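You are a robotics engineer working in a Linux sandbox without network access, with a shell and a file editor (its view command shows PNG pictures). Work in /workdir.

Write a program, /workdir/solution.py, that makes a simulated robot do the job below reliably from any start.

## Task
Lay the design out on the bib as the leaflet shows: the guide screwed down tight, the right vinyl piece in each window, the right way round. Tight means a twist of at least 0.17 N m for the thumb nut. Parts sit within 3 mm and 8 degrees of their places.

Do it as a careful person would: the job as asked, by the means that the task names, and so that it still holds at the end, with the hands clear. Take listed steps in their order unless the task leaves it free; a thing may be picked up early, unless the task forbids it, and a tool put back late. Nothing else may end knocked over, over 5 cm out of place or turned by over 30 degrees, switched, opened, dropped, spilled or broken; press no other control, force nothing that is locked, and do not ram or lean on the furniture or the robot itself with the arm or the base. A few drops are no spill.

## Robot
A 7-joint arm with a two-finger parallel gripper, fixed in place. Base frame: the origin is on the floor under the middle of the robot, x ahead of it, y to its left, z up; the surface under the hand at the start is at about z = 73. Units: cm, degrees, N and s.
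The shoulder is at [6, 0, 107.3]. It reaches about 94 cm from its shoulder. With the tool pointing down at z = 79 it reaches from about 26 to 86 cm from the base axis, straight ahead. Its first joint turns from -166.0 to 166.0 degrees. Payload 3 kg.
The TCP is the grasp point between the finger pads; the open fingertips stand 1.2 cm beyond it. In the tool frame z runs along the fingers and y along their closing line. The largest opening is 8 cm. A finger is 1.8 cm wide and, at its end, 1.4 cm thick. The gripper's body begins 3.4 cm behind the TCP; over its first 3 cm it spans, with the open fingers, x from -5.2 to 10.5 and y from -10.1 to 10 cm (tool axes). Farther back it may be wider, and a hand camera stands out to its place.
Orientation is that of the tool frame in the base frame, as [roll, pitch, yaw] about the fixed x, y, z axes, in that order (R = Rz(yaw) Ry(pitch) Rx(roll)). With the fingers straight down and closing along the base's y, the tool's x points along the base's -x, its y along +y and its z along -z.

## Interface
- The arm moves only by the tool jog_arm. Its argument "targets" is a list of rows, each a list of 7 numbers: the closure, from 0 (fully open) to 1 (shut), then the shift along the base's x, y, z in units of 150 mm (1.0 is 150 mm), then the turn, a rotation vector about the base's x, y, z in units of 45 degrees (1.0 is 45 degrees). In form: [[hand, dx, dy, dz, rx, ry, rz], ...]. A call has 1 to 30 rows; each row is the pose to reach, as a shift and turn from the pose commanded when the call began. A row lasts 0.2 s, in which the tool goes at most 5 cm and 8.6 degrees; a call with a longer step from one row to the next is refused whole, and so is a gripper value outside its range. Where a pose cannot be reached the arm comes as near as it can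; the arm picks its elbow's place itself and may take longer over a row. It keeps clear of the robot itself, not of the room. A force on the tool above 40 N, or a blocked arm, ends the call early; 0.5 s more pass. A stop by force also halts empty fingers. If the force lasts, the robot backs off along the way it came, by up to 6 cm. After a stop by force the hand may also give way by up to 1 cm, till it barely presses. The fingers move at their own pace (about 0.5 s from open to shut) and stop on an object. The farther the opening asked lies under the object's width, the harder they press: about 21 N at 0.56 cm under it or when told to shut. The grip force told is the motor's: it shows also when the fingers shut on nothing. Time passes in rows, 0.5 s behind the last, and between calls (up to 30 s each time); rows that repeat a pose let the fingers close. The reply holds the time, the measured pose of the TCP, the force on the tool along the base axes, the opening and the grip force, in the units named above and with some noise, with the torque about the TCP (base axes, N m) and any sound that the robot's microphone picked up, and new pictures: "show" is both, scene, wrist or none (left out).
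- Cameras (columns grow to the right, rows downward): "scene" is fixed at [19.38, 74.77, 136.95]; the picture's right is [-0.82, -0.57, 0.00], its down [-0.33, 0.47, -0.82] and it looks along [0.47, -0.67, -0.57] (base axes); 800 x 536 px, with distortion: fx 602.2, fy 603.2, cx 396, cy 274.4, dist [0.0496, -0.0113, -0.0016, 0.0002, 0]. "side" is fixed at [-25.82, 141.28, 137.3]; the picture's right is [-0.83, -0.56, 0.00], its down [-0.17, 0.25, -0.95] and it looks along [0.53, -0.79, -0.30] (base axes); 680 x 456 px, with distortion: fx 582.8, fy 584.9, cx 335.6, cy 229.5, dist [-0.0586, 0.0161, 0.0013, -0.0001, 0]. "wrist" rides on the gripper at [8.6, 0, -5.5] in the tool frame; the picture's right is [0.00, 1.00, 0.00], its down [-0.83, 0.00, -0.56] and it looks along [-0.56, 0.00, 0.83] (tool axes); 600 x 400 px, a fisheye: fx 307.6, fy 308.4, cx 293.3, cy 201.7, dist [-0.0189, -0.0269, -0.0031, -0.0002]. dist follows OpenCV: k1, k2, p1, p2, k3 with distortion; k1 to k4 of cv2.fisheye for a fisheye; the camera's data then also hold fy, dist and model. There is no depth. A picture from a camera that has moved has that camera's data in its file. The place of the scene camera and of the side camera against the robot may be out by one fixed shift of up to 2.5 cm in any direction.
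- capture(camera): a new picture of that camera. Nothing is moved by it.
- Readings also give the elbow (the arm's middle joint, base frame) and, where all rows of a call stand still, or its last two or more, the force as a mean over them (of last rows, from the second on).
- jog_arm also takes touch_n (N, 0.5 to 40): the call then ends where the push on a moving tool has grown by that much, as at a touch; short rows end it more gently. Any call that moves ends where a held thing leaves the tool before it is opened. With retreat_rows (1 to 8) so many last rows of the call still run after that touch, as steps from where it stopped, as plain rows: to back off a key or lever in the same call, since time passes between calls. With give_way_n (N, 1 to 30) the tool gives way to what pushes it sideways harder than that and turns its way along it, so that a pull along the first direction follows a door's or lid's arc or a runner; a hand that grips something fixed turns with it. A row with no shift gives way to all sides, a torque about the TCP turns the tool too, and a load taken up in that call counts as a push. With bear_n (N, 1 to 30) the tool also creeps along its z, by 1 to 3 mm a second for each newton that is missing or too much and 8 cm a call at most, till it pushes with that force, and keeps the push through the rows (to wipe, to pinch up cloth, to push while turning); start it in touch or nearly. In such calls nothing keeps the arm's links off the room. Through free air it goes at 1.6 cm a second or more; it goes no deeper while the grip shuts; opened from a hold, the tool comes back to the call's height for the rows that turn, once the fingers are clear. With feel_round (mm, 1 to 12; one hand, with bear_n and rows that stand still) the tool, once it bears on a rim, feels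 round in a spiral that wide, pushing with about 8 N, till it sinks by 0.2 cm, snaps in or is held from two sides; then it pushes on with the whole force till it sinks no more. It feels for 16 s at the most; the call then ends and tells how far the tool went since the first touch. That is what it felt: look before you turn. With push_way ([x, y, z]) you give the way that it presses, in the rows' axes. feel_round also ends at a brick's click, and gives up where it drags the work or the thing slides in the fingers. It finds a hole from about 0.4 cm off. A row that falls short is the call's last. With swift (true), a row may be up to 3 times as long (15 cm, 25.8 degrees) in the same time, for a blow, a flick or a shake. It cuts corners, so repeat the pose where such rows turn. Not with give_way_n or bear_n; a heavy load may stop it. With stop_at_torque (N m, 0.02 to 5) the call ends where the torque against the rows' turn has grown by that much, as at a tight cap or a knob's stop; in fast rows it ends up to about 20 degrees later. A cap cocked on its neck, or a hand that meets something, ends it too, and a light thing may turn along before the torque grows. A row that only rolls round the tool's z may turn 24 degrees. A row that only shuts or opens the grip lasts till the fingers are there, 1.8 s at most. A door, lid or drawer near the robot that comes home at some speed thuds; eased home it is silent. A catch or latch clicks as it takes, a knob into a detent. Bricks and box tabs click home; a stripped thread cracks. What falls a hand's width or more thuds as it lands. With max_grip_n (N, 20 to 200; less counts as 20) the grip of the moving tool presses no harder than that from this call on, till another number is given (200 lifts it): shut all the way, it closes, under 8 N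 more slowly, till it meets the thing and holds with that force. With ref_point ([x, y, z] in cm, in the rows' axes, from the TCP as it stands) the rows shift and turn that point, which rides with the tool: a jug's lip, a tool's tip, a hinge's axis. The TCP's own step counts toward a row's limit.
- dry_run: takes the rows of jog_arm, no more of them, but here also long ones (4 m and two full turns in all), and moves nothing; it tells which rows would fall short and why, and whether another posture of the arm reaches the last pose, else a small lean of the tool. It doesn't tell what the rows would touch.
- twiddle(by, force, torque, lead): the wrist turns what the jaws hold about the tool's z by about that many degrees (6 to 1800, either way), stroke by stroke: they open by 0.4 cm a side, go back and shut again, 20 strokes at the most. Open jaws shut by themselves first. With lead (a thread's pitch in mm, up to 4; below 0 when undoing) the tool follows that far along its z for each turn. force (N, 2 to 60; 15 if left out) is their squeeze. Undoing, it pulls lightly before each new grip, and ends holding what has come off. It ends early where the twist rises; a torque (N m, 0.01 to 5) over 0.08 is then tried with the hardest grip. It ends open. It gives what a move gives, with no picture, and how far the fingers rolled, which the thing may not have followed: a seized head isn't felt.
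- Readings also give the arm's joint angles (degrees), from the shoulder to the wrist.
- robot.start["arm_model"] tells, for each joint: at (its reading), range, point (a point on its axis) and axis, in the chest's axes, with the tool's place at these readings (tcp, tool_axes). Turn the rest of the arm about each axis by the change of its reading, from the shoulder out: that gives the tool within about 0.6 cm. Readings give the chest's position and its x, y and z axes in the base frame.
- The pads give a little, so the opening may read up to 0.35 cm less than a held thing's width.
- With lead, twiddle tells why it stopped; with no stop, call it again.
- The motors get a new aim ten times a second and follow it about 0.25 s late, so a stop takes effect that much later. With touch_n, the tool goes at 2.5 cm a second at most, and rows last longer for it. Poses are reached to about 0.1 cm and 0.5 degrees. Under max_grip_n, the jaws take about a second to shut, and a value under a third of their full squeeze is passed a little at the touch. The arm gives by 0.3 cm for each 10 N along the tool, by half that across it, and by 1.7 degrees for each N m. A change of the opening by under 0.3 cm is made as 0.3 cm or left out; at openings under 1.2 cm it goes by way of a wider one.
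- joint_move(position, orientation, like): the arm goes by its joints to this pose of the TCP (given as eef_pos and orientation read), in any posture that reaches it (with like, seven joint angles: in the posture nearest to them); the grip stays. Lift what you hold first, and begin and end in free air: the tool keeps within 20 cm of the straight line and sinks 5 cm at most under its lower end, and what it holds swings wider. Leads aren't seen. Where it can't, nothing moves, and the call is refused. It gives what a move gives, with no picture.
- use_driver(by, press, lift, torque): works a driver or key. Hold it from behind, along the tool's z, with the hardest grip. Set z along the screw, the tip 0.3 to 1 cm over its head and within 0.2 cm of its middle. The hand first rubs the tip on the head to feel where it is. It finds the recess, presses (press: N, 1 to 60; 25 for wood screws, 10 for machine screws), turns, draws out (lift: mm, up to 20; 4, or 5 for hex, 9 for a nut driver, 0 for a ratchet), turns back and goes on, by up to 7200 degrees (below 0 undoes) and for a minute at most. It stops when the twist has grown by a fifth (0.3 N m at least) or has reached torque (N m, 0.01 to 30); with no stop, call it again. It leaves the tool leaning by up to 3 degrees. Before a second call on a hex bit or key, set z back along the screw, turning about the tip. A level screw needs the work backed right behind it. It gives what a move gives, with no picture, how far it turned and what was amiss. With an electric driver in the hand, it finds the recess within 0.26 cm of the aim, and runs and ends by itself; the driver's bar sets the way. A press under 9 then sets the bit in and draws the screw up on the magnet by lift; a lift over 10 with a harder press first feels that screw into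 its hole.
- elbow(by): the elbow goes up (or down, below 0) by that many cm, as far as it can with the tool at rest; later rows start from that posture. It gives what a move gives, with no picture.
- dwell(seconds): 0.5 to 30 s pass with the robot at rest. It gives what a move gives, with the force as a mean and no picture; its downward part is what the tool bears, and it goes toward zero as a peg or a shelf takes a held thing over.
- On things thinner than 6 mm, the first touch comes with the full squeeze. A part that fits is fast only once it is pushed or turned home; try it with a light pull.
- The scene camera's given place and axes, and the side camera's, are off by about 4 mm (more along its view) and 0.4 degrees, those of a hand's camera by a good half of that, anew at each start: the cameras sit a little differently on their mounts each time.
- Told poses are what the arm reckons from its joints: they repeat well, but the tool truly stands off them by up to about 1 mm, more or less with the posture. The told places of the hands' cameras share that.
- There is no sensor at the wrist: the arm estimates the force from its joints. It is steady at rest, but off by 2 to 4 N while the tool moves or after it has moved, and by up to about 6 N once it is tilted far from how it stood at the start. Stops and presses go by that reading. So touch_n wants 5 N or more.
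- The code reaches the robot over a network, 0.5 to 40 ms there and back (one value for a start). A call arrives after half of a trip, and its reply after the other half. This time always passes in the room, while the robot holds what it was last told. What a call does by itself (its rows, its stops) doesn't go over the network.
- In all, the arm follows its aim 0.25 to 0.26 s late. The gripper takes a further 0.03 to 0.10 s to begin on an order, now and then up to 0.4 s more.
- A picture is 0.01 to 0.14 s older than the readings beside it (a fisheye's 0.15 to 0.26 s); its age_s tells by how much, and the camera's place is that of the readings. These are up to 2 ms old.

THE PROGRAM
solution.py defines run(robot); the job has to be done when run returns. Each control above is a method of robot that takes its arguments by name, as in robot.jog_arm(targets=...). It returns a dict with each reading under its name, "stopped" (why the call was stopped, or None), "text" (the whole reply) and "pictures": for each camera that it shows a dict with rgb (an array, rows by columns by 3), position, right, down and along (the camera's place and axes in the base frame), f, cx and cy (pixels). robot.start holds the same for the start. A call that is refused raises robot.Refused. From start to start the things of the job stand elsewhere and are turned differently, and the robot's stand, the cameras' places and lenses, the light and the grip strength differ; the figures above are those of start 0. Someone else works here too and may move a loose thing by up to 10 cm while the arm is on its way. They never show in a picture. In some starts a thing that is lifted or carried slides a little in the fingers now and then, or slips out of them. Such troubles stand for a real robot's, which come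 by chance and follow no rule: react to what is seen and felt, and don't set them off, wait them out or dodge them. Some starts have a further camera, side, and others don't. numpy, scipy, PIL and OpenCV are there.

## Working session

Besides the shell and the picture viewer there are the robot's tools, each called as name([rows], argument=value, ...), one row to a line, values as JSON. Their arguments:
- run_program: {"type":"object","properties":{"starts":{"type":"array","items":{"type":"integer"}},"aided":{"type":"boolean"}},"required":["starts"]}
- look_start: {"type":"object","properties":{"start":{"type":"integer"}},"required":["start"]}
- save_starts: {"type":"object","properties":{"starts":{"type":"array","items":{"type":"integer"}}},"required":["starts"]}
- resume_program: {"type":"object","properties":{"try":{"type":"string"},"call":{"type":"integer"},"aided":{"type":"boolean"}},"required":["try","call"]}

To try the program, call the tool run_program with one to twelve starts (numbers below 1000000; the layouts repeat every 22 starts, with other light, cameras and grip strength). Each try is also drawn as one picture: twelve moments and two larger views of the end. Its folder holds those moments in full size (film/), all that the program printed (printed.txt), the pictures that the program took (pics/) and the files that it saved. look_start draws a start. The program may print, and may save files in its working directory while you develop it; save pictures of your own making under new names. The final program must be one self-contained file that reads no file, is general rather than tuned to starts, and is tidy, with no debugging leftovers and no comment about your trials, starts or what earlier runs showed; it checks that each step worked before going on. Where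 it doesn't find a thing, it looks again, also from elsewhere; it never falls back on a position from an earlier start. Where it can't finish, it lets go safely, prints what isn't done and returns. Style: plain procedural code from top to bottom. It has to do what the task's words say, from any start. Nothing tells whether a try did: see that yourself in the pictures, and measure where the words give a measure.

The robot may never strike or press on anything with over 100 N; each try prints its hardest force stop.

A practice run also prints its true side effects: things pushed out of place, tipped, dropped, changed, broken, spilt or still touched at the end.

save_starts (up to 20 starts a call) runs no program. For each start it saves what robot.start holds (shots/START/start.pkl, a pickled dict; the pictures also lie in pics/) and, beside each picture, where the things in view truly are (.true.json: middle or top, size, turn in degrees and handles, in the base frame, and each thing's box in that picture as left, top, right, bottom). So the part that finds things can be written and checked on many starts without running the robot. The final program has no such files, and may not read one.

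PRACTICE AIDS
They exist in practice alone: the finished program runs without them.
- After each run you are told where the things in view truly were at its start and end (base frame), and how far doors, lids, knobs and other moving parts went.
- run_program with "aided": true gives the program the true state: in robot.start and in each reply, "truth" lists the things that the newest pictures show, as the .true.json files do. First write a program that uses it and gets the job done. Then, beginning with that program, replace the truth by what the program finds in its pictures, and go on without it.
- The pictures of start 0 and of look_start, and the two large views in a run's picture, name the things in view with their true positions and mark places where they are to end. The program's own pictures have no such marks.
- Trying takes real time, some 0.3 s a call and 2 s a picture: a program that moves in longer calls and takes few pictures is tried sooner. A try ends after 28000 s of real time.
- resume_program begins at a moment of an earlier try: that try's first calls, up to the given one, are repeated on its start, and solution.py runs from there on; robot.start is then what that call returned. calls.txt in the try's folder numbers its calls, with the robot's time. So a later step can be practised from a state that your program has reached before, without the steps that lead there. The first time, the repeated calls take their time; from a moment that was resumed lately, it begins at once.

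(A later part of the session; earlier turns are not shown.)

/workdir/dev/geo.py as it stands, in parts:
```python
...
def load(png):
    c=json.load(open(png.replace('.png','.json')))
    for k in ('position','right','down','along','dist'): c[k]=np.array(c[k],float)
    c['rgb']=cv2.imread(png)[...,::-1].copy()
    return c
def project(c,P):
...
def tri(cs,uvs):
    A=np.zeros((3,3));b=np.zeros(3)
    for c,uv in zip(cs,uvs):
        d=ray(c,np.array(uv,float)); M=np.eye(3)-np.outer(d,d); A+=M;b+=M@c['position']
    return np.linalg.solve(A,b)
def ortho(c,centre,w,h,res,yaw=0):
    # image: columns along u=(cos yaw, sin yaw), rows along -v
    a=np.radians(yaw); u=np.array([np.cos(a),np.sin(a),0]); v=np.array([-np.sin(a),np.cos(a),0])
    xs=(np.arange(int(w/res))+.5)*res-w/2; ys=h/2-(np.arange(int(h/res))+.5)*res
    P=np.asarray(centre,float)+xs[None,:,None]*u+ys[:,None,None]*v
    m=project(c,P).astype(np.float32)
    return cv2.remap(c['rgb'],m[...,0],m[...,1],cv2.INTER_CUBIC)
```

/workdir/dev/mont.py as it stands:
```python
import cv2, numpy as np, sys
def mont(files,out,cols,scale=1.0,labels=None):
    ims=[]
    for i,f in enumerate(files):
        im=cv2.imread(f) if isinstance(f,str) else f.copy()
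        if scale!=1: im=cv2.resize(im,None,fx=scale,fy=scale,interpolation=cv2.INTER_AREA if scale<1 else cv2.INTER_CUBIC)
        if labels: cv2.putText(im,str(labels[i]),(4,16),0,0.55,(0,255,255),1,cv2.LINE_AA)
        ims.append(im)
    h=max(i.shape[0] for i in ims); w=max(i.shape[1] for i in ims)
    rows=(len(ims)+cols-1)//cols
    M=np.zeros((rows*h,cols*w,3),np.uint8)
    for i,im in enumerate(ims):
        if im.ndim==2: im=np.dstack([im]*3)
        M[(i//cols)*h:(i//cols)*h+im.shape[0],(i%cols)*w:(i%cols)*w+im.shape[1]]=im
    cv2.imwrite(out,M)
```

View /workdir/dev/a.png

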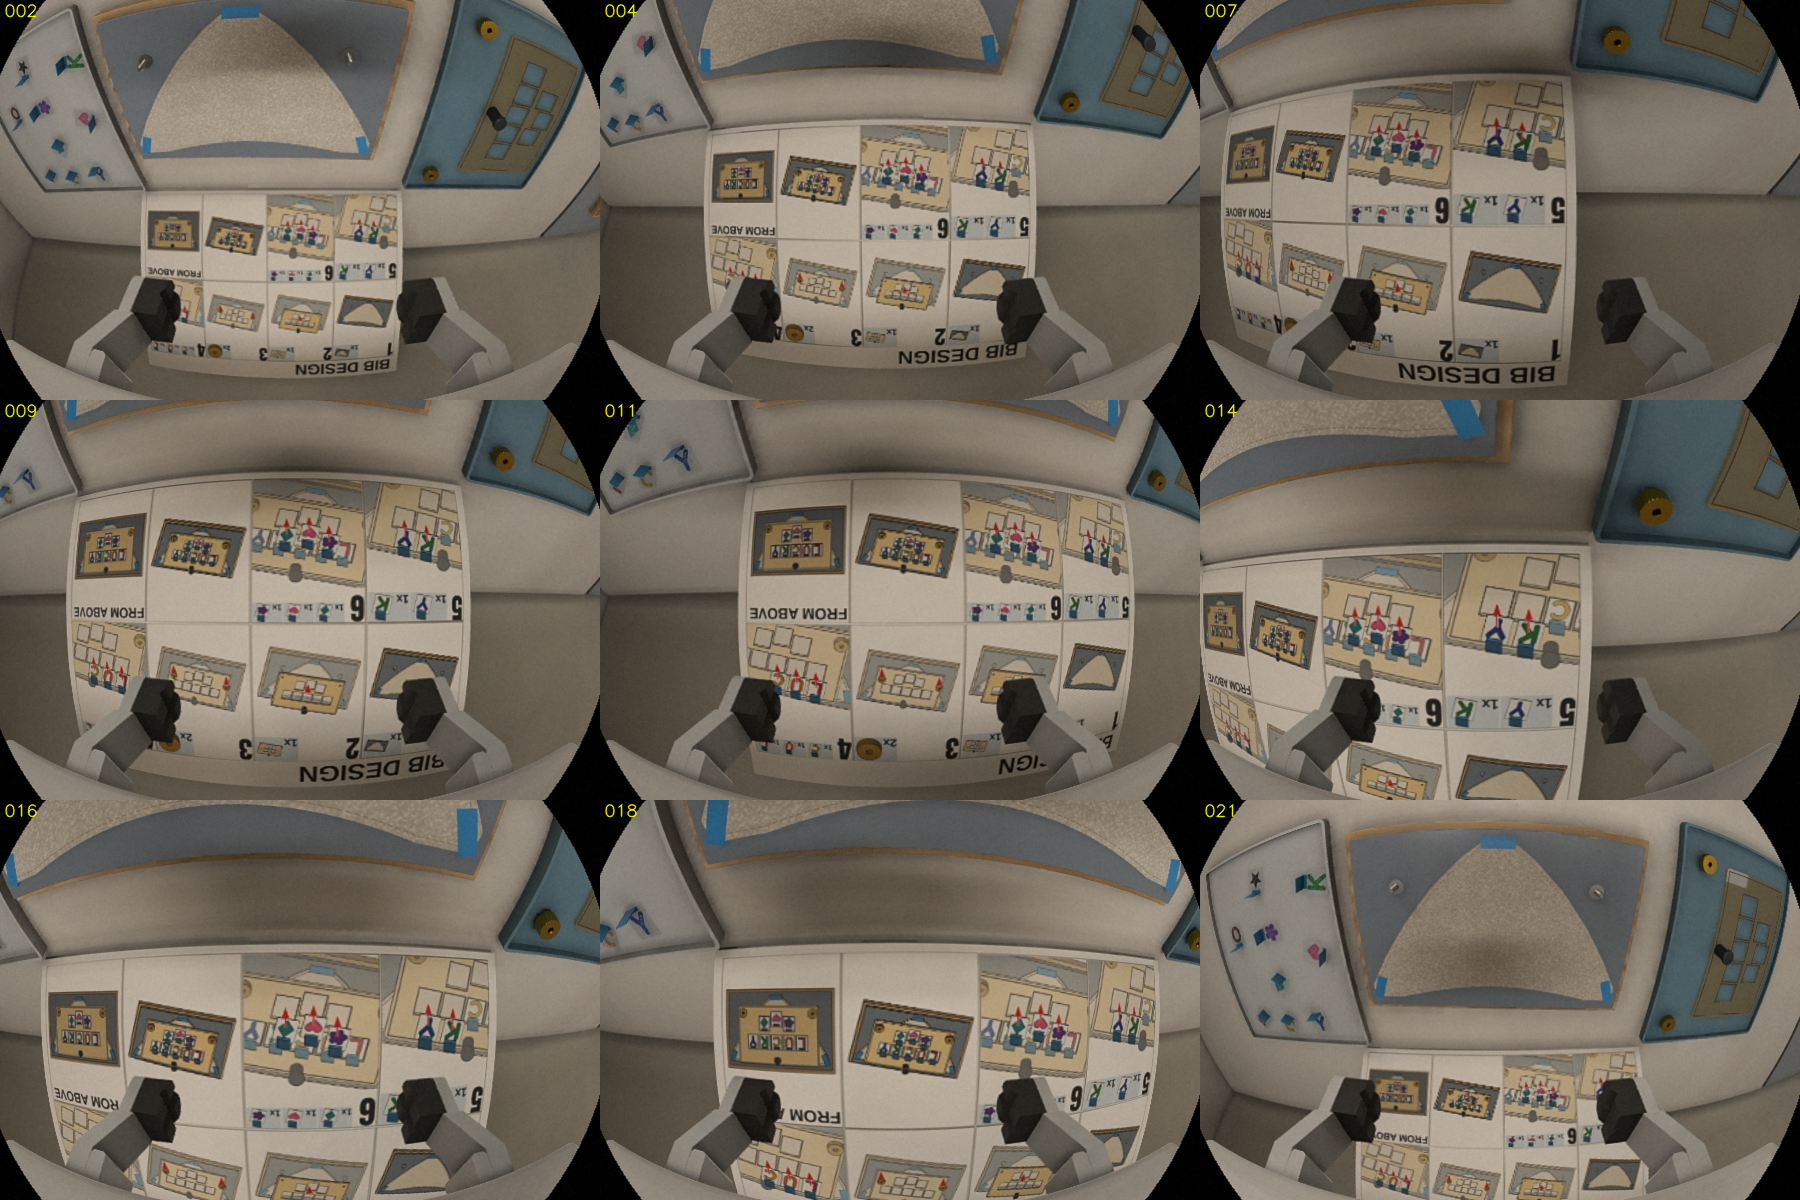

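View /workdir/dev/b.png

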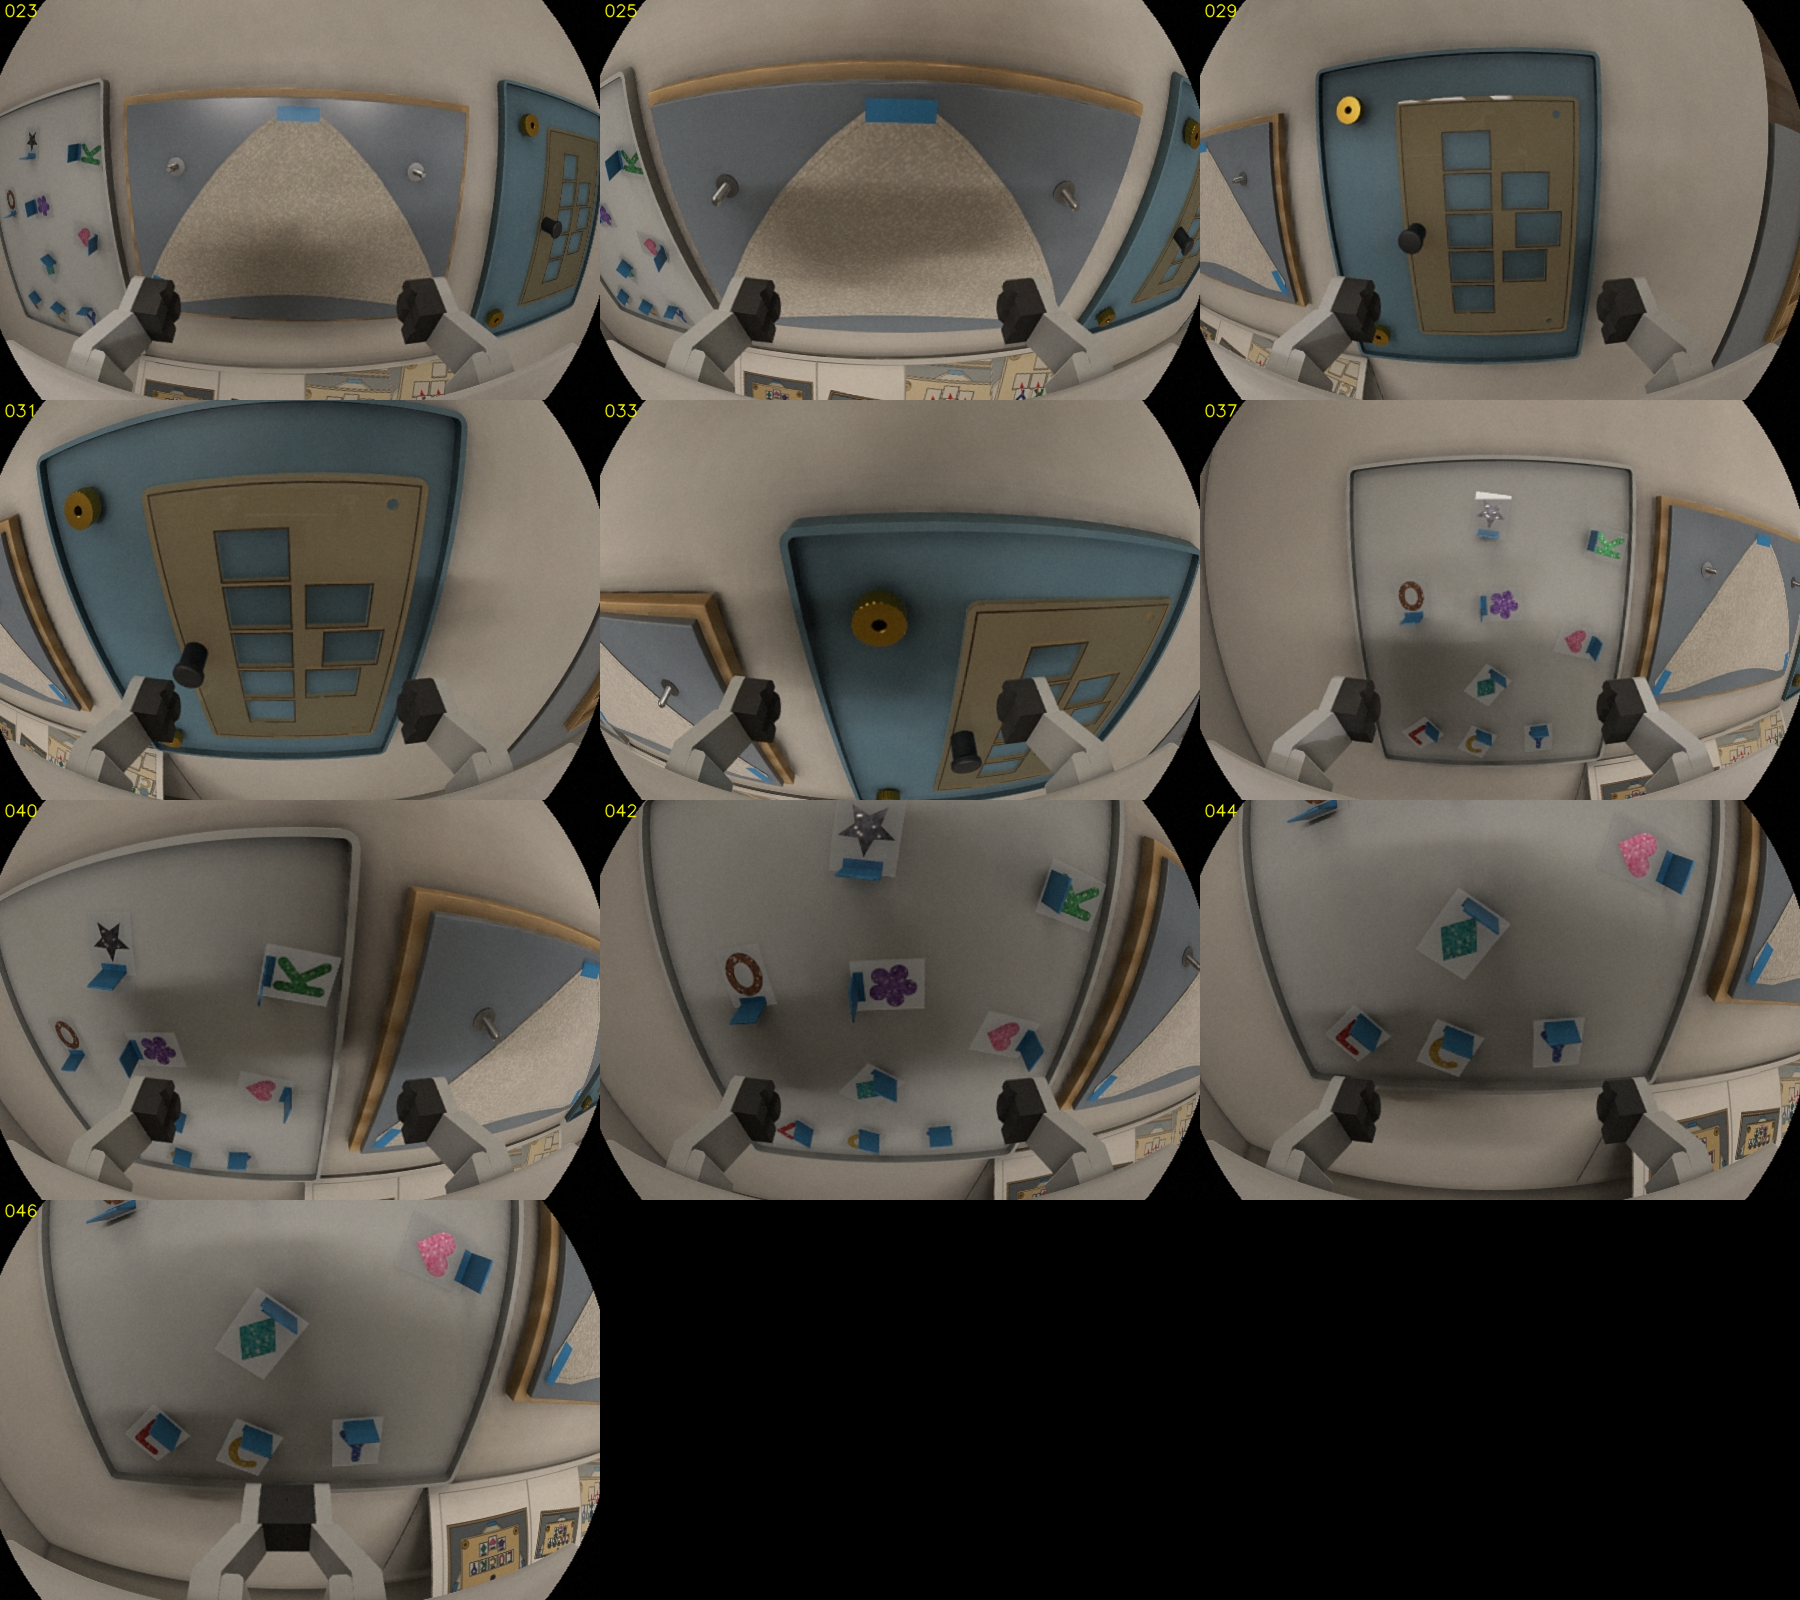

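```bash
cd /workdir/dev; cat > leaf.py <<'E'
from geo import *
import glob
L=lambda n:load(f'../runs/004_start0/pics/{n:03d}_wrist.png')
a,b,c,d=L(4),L(9),L(16),L(11)
p1=tri([a,b,c],[[261,239],[252,224],[246,331]])
p2=tri([a,b,c],[[261,125],[252,80],[243,155]])
print(p1,p2)
up=(p1-p2); up[1]=0; up/=np.linalg.norm(up); print(up,np.degrees(np.arctan2(up[0],up[2])))
def rect(c,res=0.03):
    xs=np.arange(-23,23,res); ys=np.arange(31,-2,-res)
    P=p2+xs[None,:,None]*np.array([0,-1,0])+ys[:,None,None]*up
    m=project(c,P).astype(np.float32)
    return cv2.remap(c['rgb'],m[...,0],m[...,1],cv2.INTER_CUBIC)[...,::-1]
cv2.imwrite('a.png',np.clip(rect(b)*1.4,0,255))
cv2.imwrite('b.png',np.clip(rect(L(18),0.015)[1100:,1300:]*1.4,0,255))
cv2.imwrite('c.png',np.clip(rect(L(14),0.015)[1100:,:1700]*1.4,0,255))
E
python3 leaf.py
```

```text
[92.89821582  4.61915574 85.80437591] [86.91567516  4.41402313 74.30399477]
[0.46149497 0.         0.88714283] 27.483617230006676[ WARN:0@0.378] global loadsave.cpp:1063 imwrite_ Unsupported depth image for selected encoder is fallbacked to CV_8U.
```

View /workdir/dev/a.png

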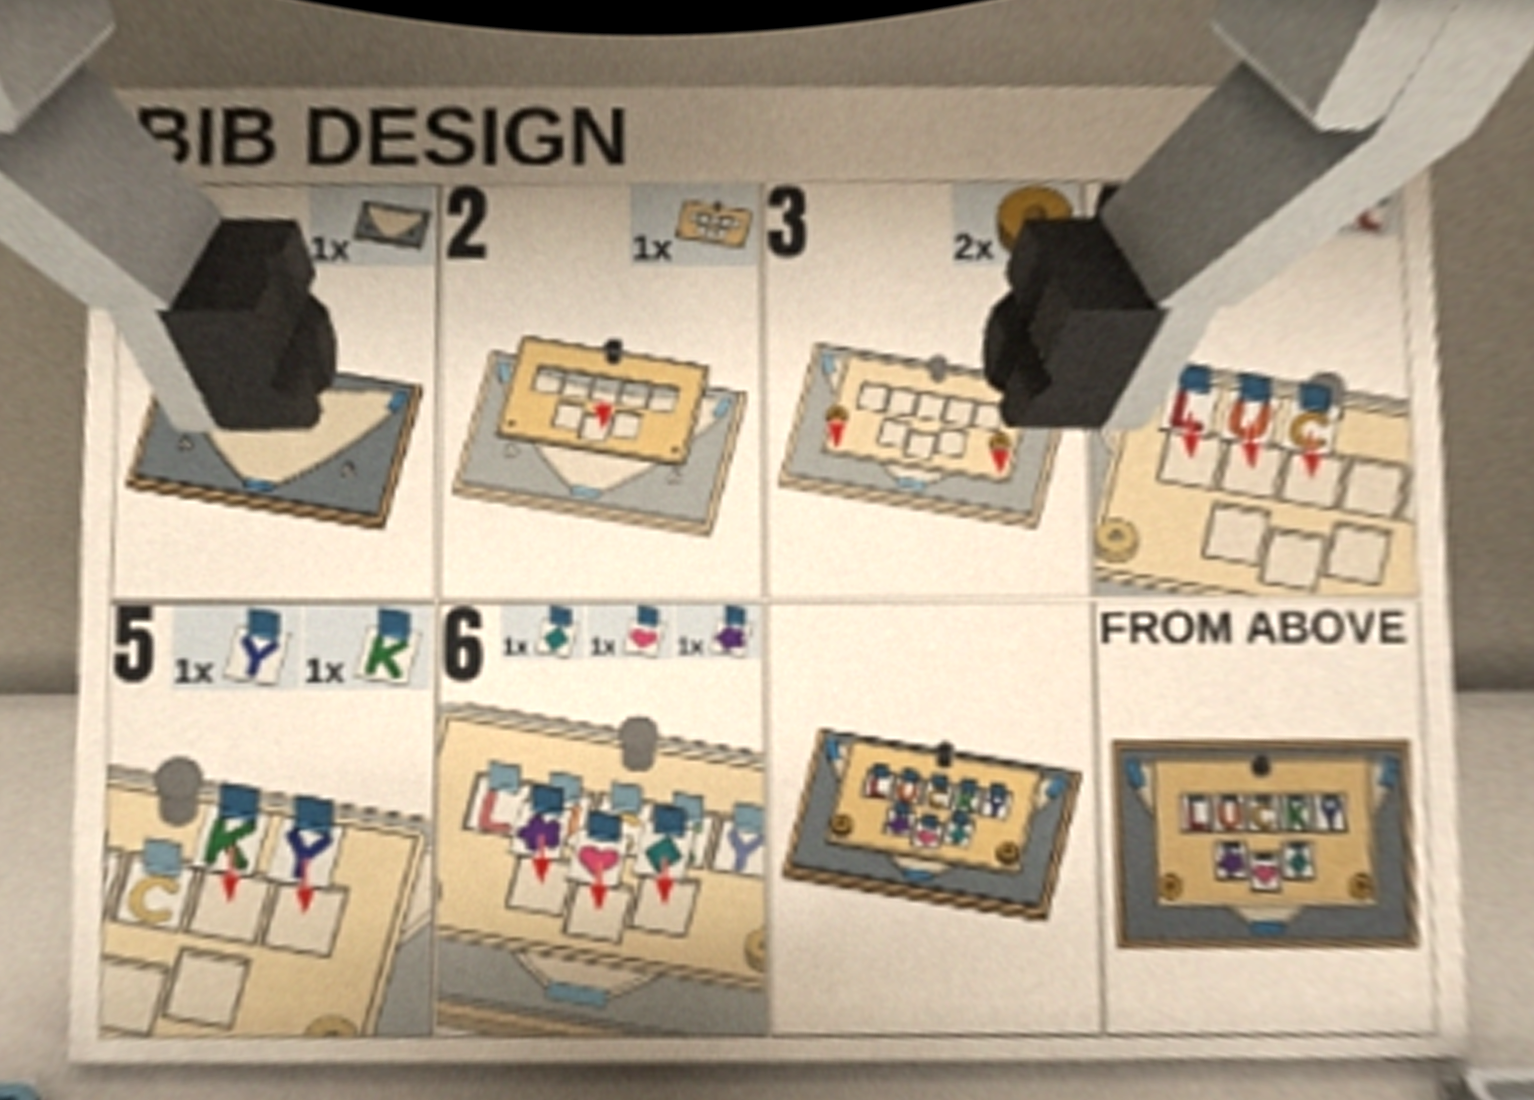

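View /workdir/dev/b.png

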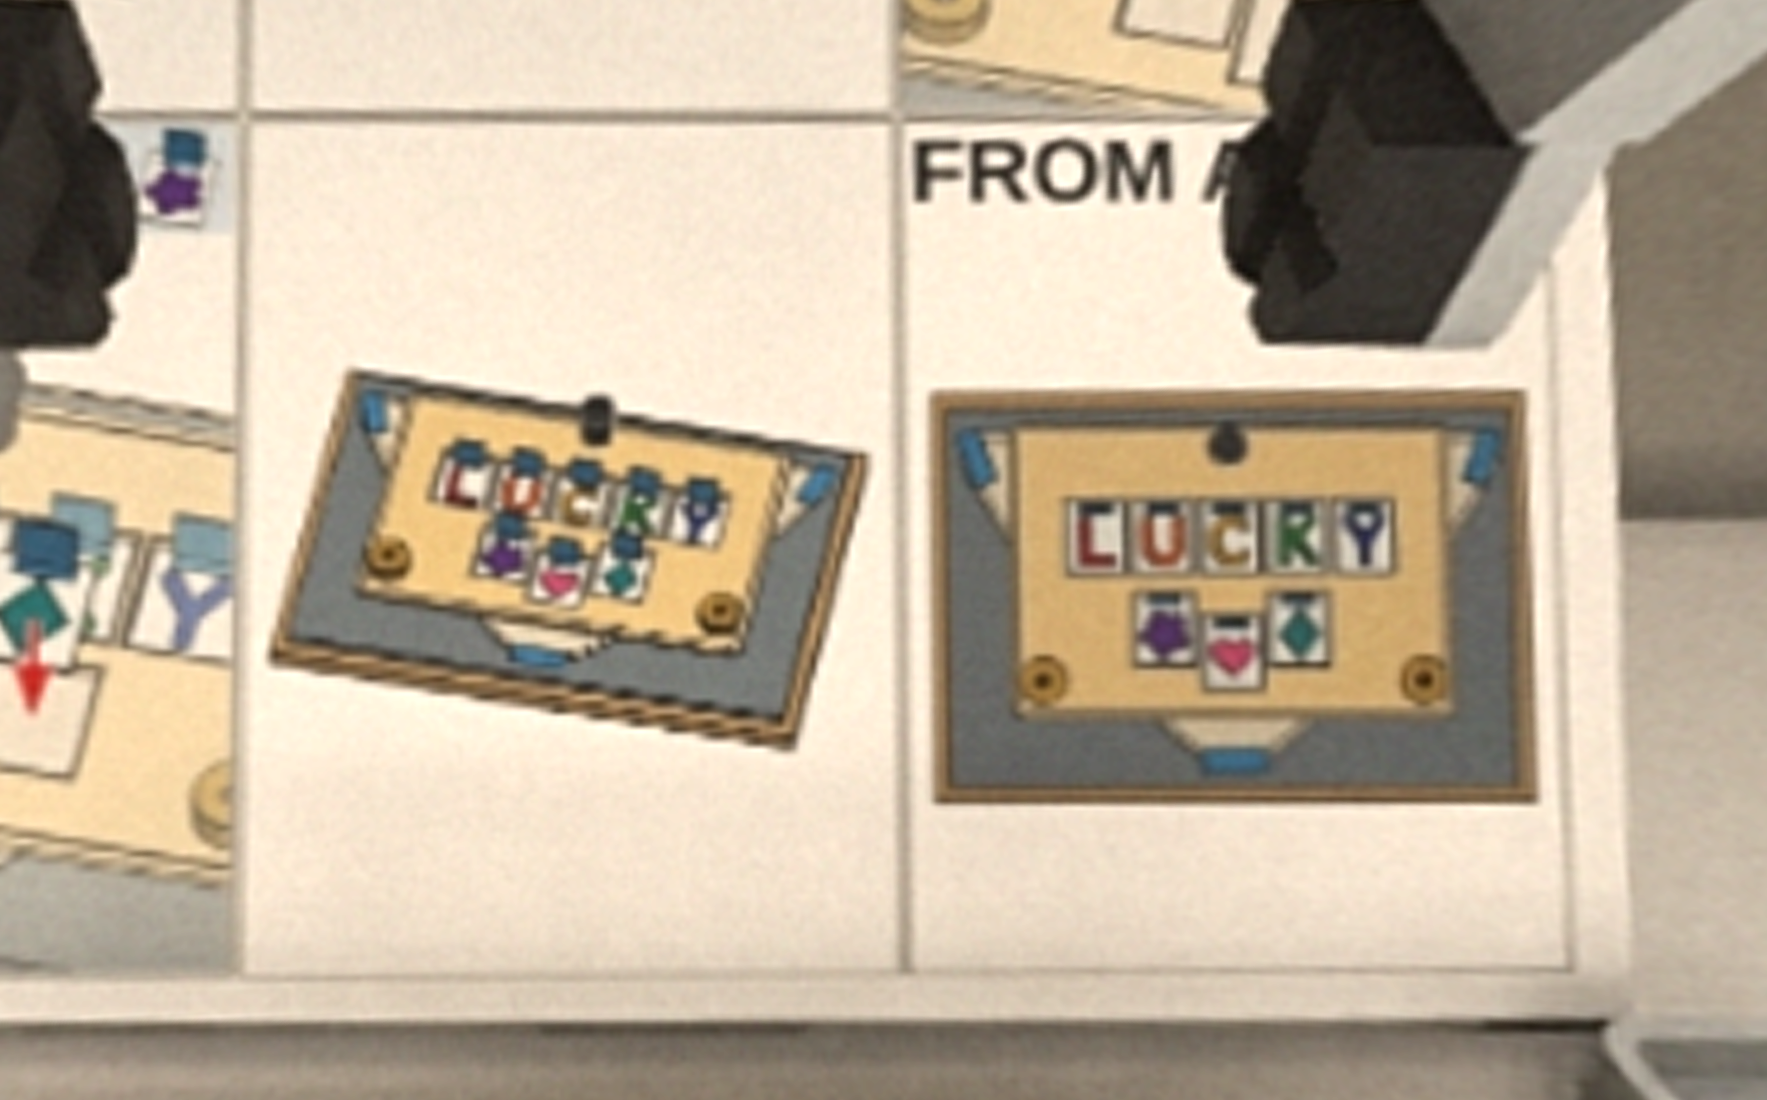

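```bash
cd /workdir/dev; cat > leaf2.py <<'E'
from geo import *
from mont import mont
up=np.array([0.4615,0,0.887]); p2=np.array([86.9,4.4,74.3])
def rect(c,dy,res=0.06,x0=-26,x1=26,y0=-4,y1=34):
    xs=np.arange(x0,x1,res); ys=np.arange(y1,y0,-res)
    P=p2+[0,dy,0]+xs[None,:,None]*np.array([0,-1,0])+ys[:,None,None]*up
    m=project(c,P).astype(np.float32)
    return cv2.remap(c['rgb'],m[...,0],m[...,1],cv2.INTER_CUBIC)[...,::-1]
ims=[]
for s in range(22):
    t=[t for c in ('scene','side','wrist') for t in json.load(open(f'../shots/{s}/pics/000_{c}.true.json'))['things'] if 'star' in t['name']]
    dy=(t[0]['centre'][1]+28) if t else {1:5,2:5,3:0,5:0,7:5,8:5,10:5,11:10,14:0,16:10,19:0,20:-5,21:15}[s]
    c=load(f'../shots/{s}/pics/000_scene.png')
    im=rect(c,dy,0.055,-9,23,-2,16).astype(float); im=np.clip(im*230/np.percentile(im,90,axis=(0,1)),0,255).astype(np.uint8)
    ims.append(im)
mont(ims[:12],'a.png',3,1,range(12));mont(ims[12:],'b.png',3,1,range(12,22))
E
python3 leaf2.py
```

```text
(no output)
```

View /workdir/dev/a.png

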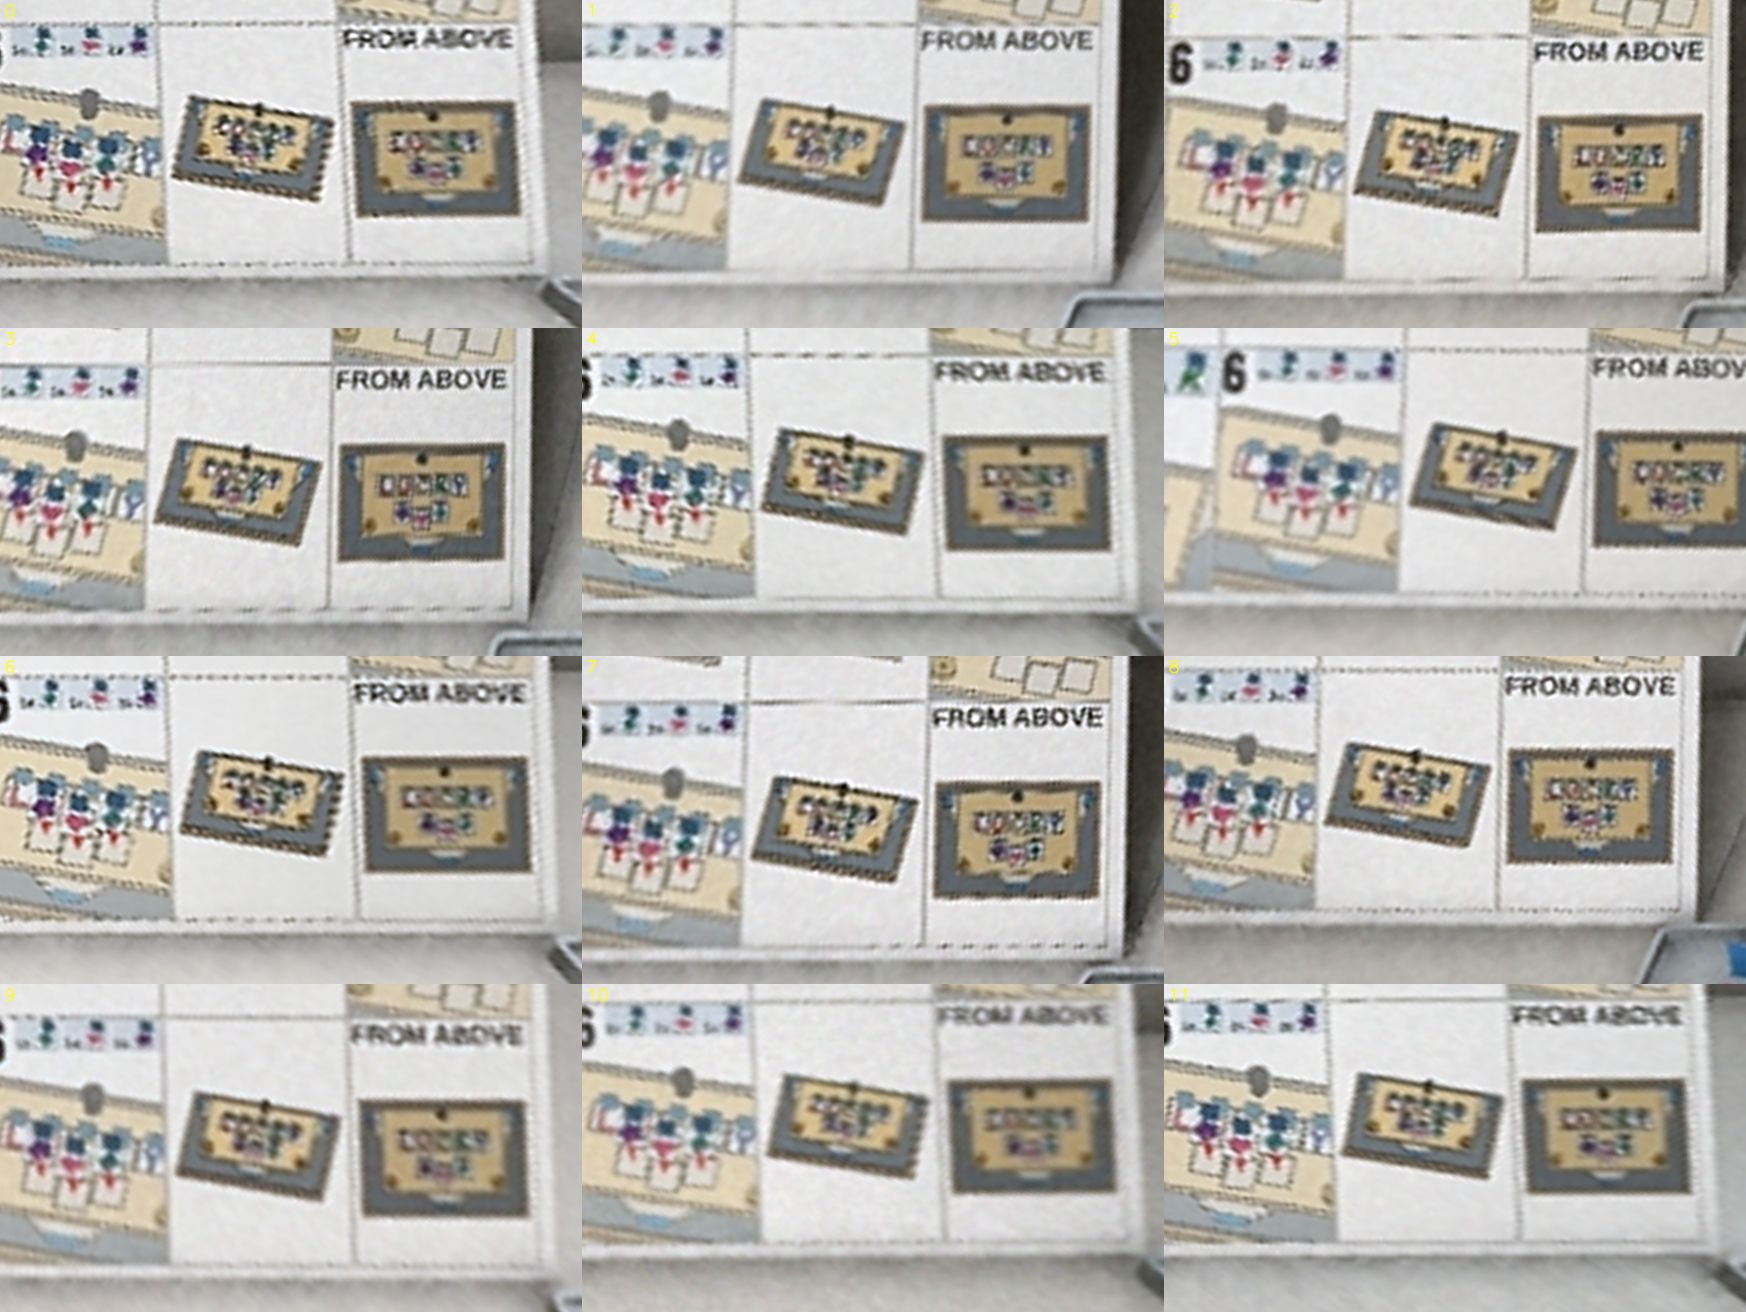

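View /workdir/dev/b.png

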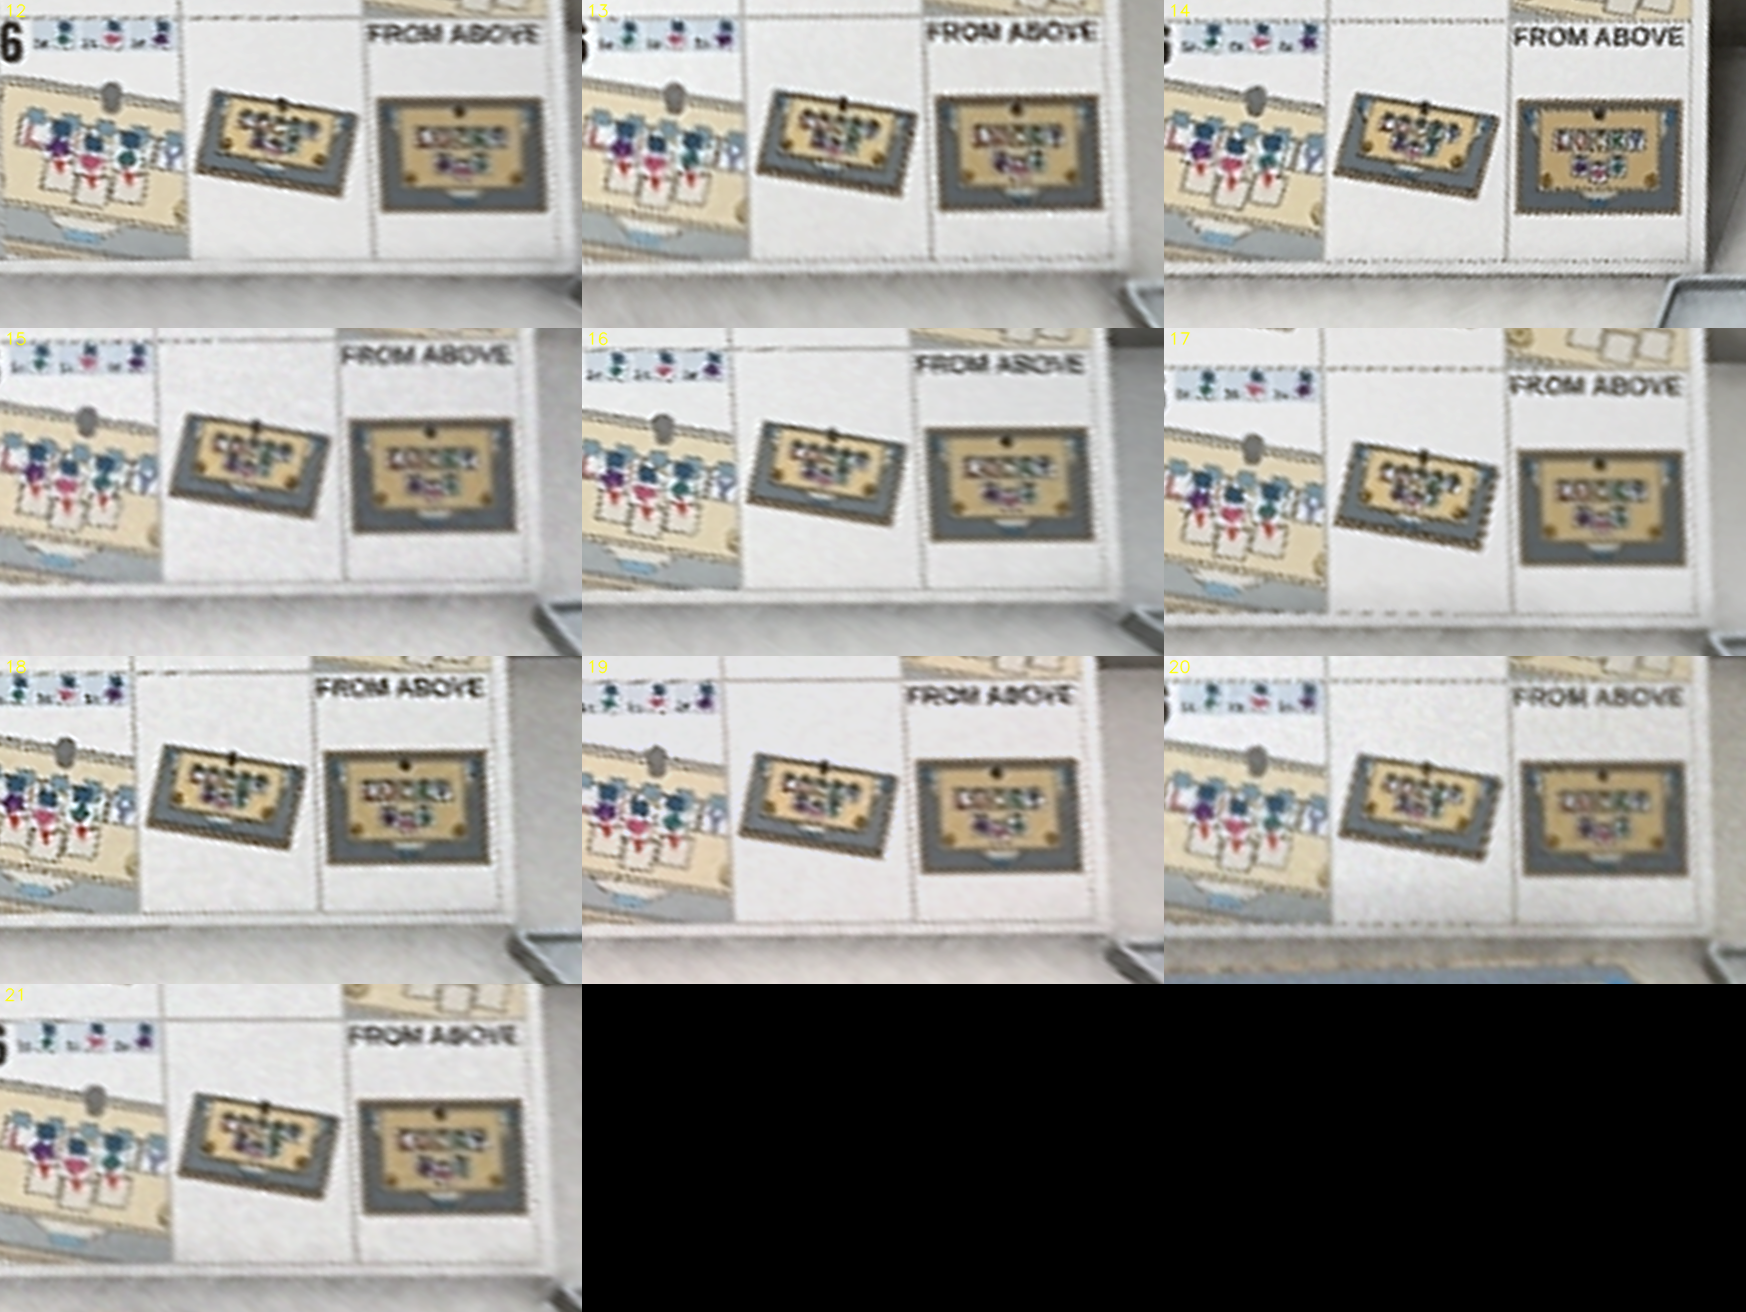

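```bash
cd /workdir/dev; cat > o1.py <<'E'
from geo import *
from mont import mont
L=lambda n:load(f'../runs/004_start0/pics/{n:03d}_wrist.png')
def grid(im,res,step=1):
    im=np.clip(im[...,::-1].astype(float)*1.6,0,255).astype(np.uint8).copy()
    h,w=im.shape[:2]
    for k in range(-30,31,step):
        for j in range(-30,31,step):
            cv2.circle(im,(int(w/2+k/res),int(h/2+j/res)),2 if (k%5==0 and j%5==0) else 1,(0,0,255),-1)
    return im
mont([grid(ortho(L(29),[69.3,40.9,73.8],26,18,0.02,-179),0.02),grid(ortho(L(31),[69.3,40.9,73.8],26,18,0.02,-179),0.02)],'a.png',1)
mont([grid(ortho(L(23),[67.9,3.4,74.8],34,24,0.035,-91),0.035),grid(ortho(L(25),[67.9,3.4,74.8],34,24,0.035,-91),0.035)],'b.png',2)
E
python3 o1.py; grep -n -A3 truth ../runs/004_start0/printed.txt | head -5
```

```text
15:dict_keys(['stopped', 'text', 'taken', 'truth', 'pictures'])
16-[72.  8. 98.] clock: 4.3
17-eef_pos: [71.97, 7.96, 98.04]
18-orientation: [179.9, 24.8, 180.0]
--
```

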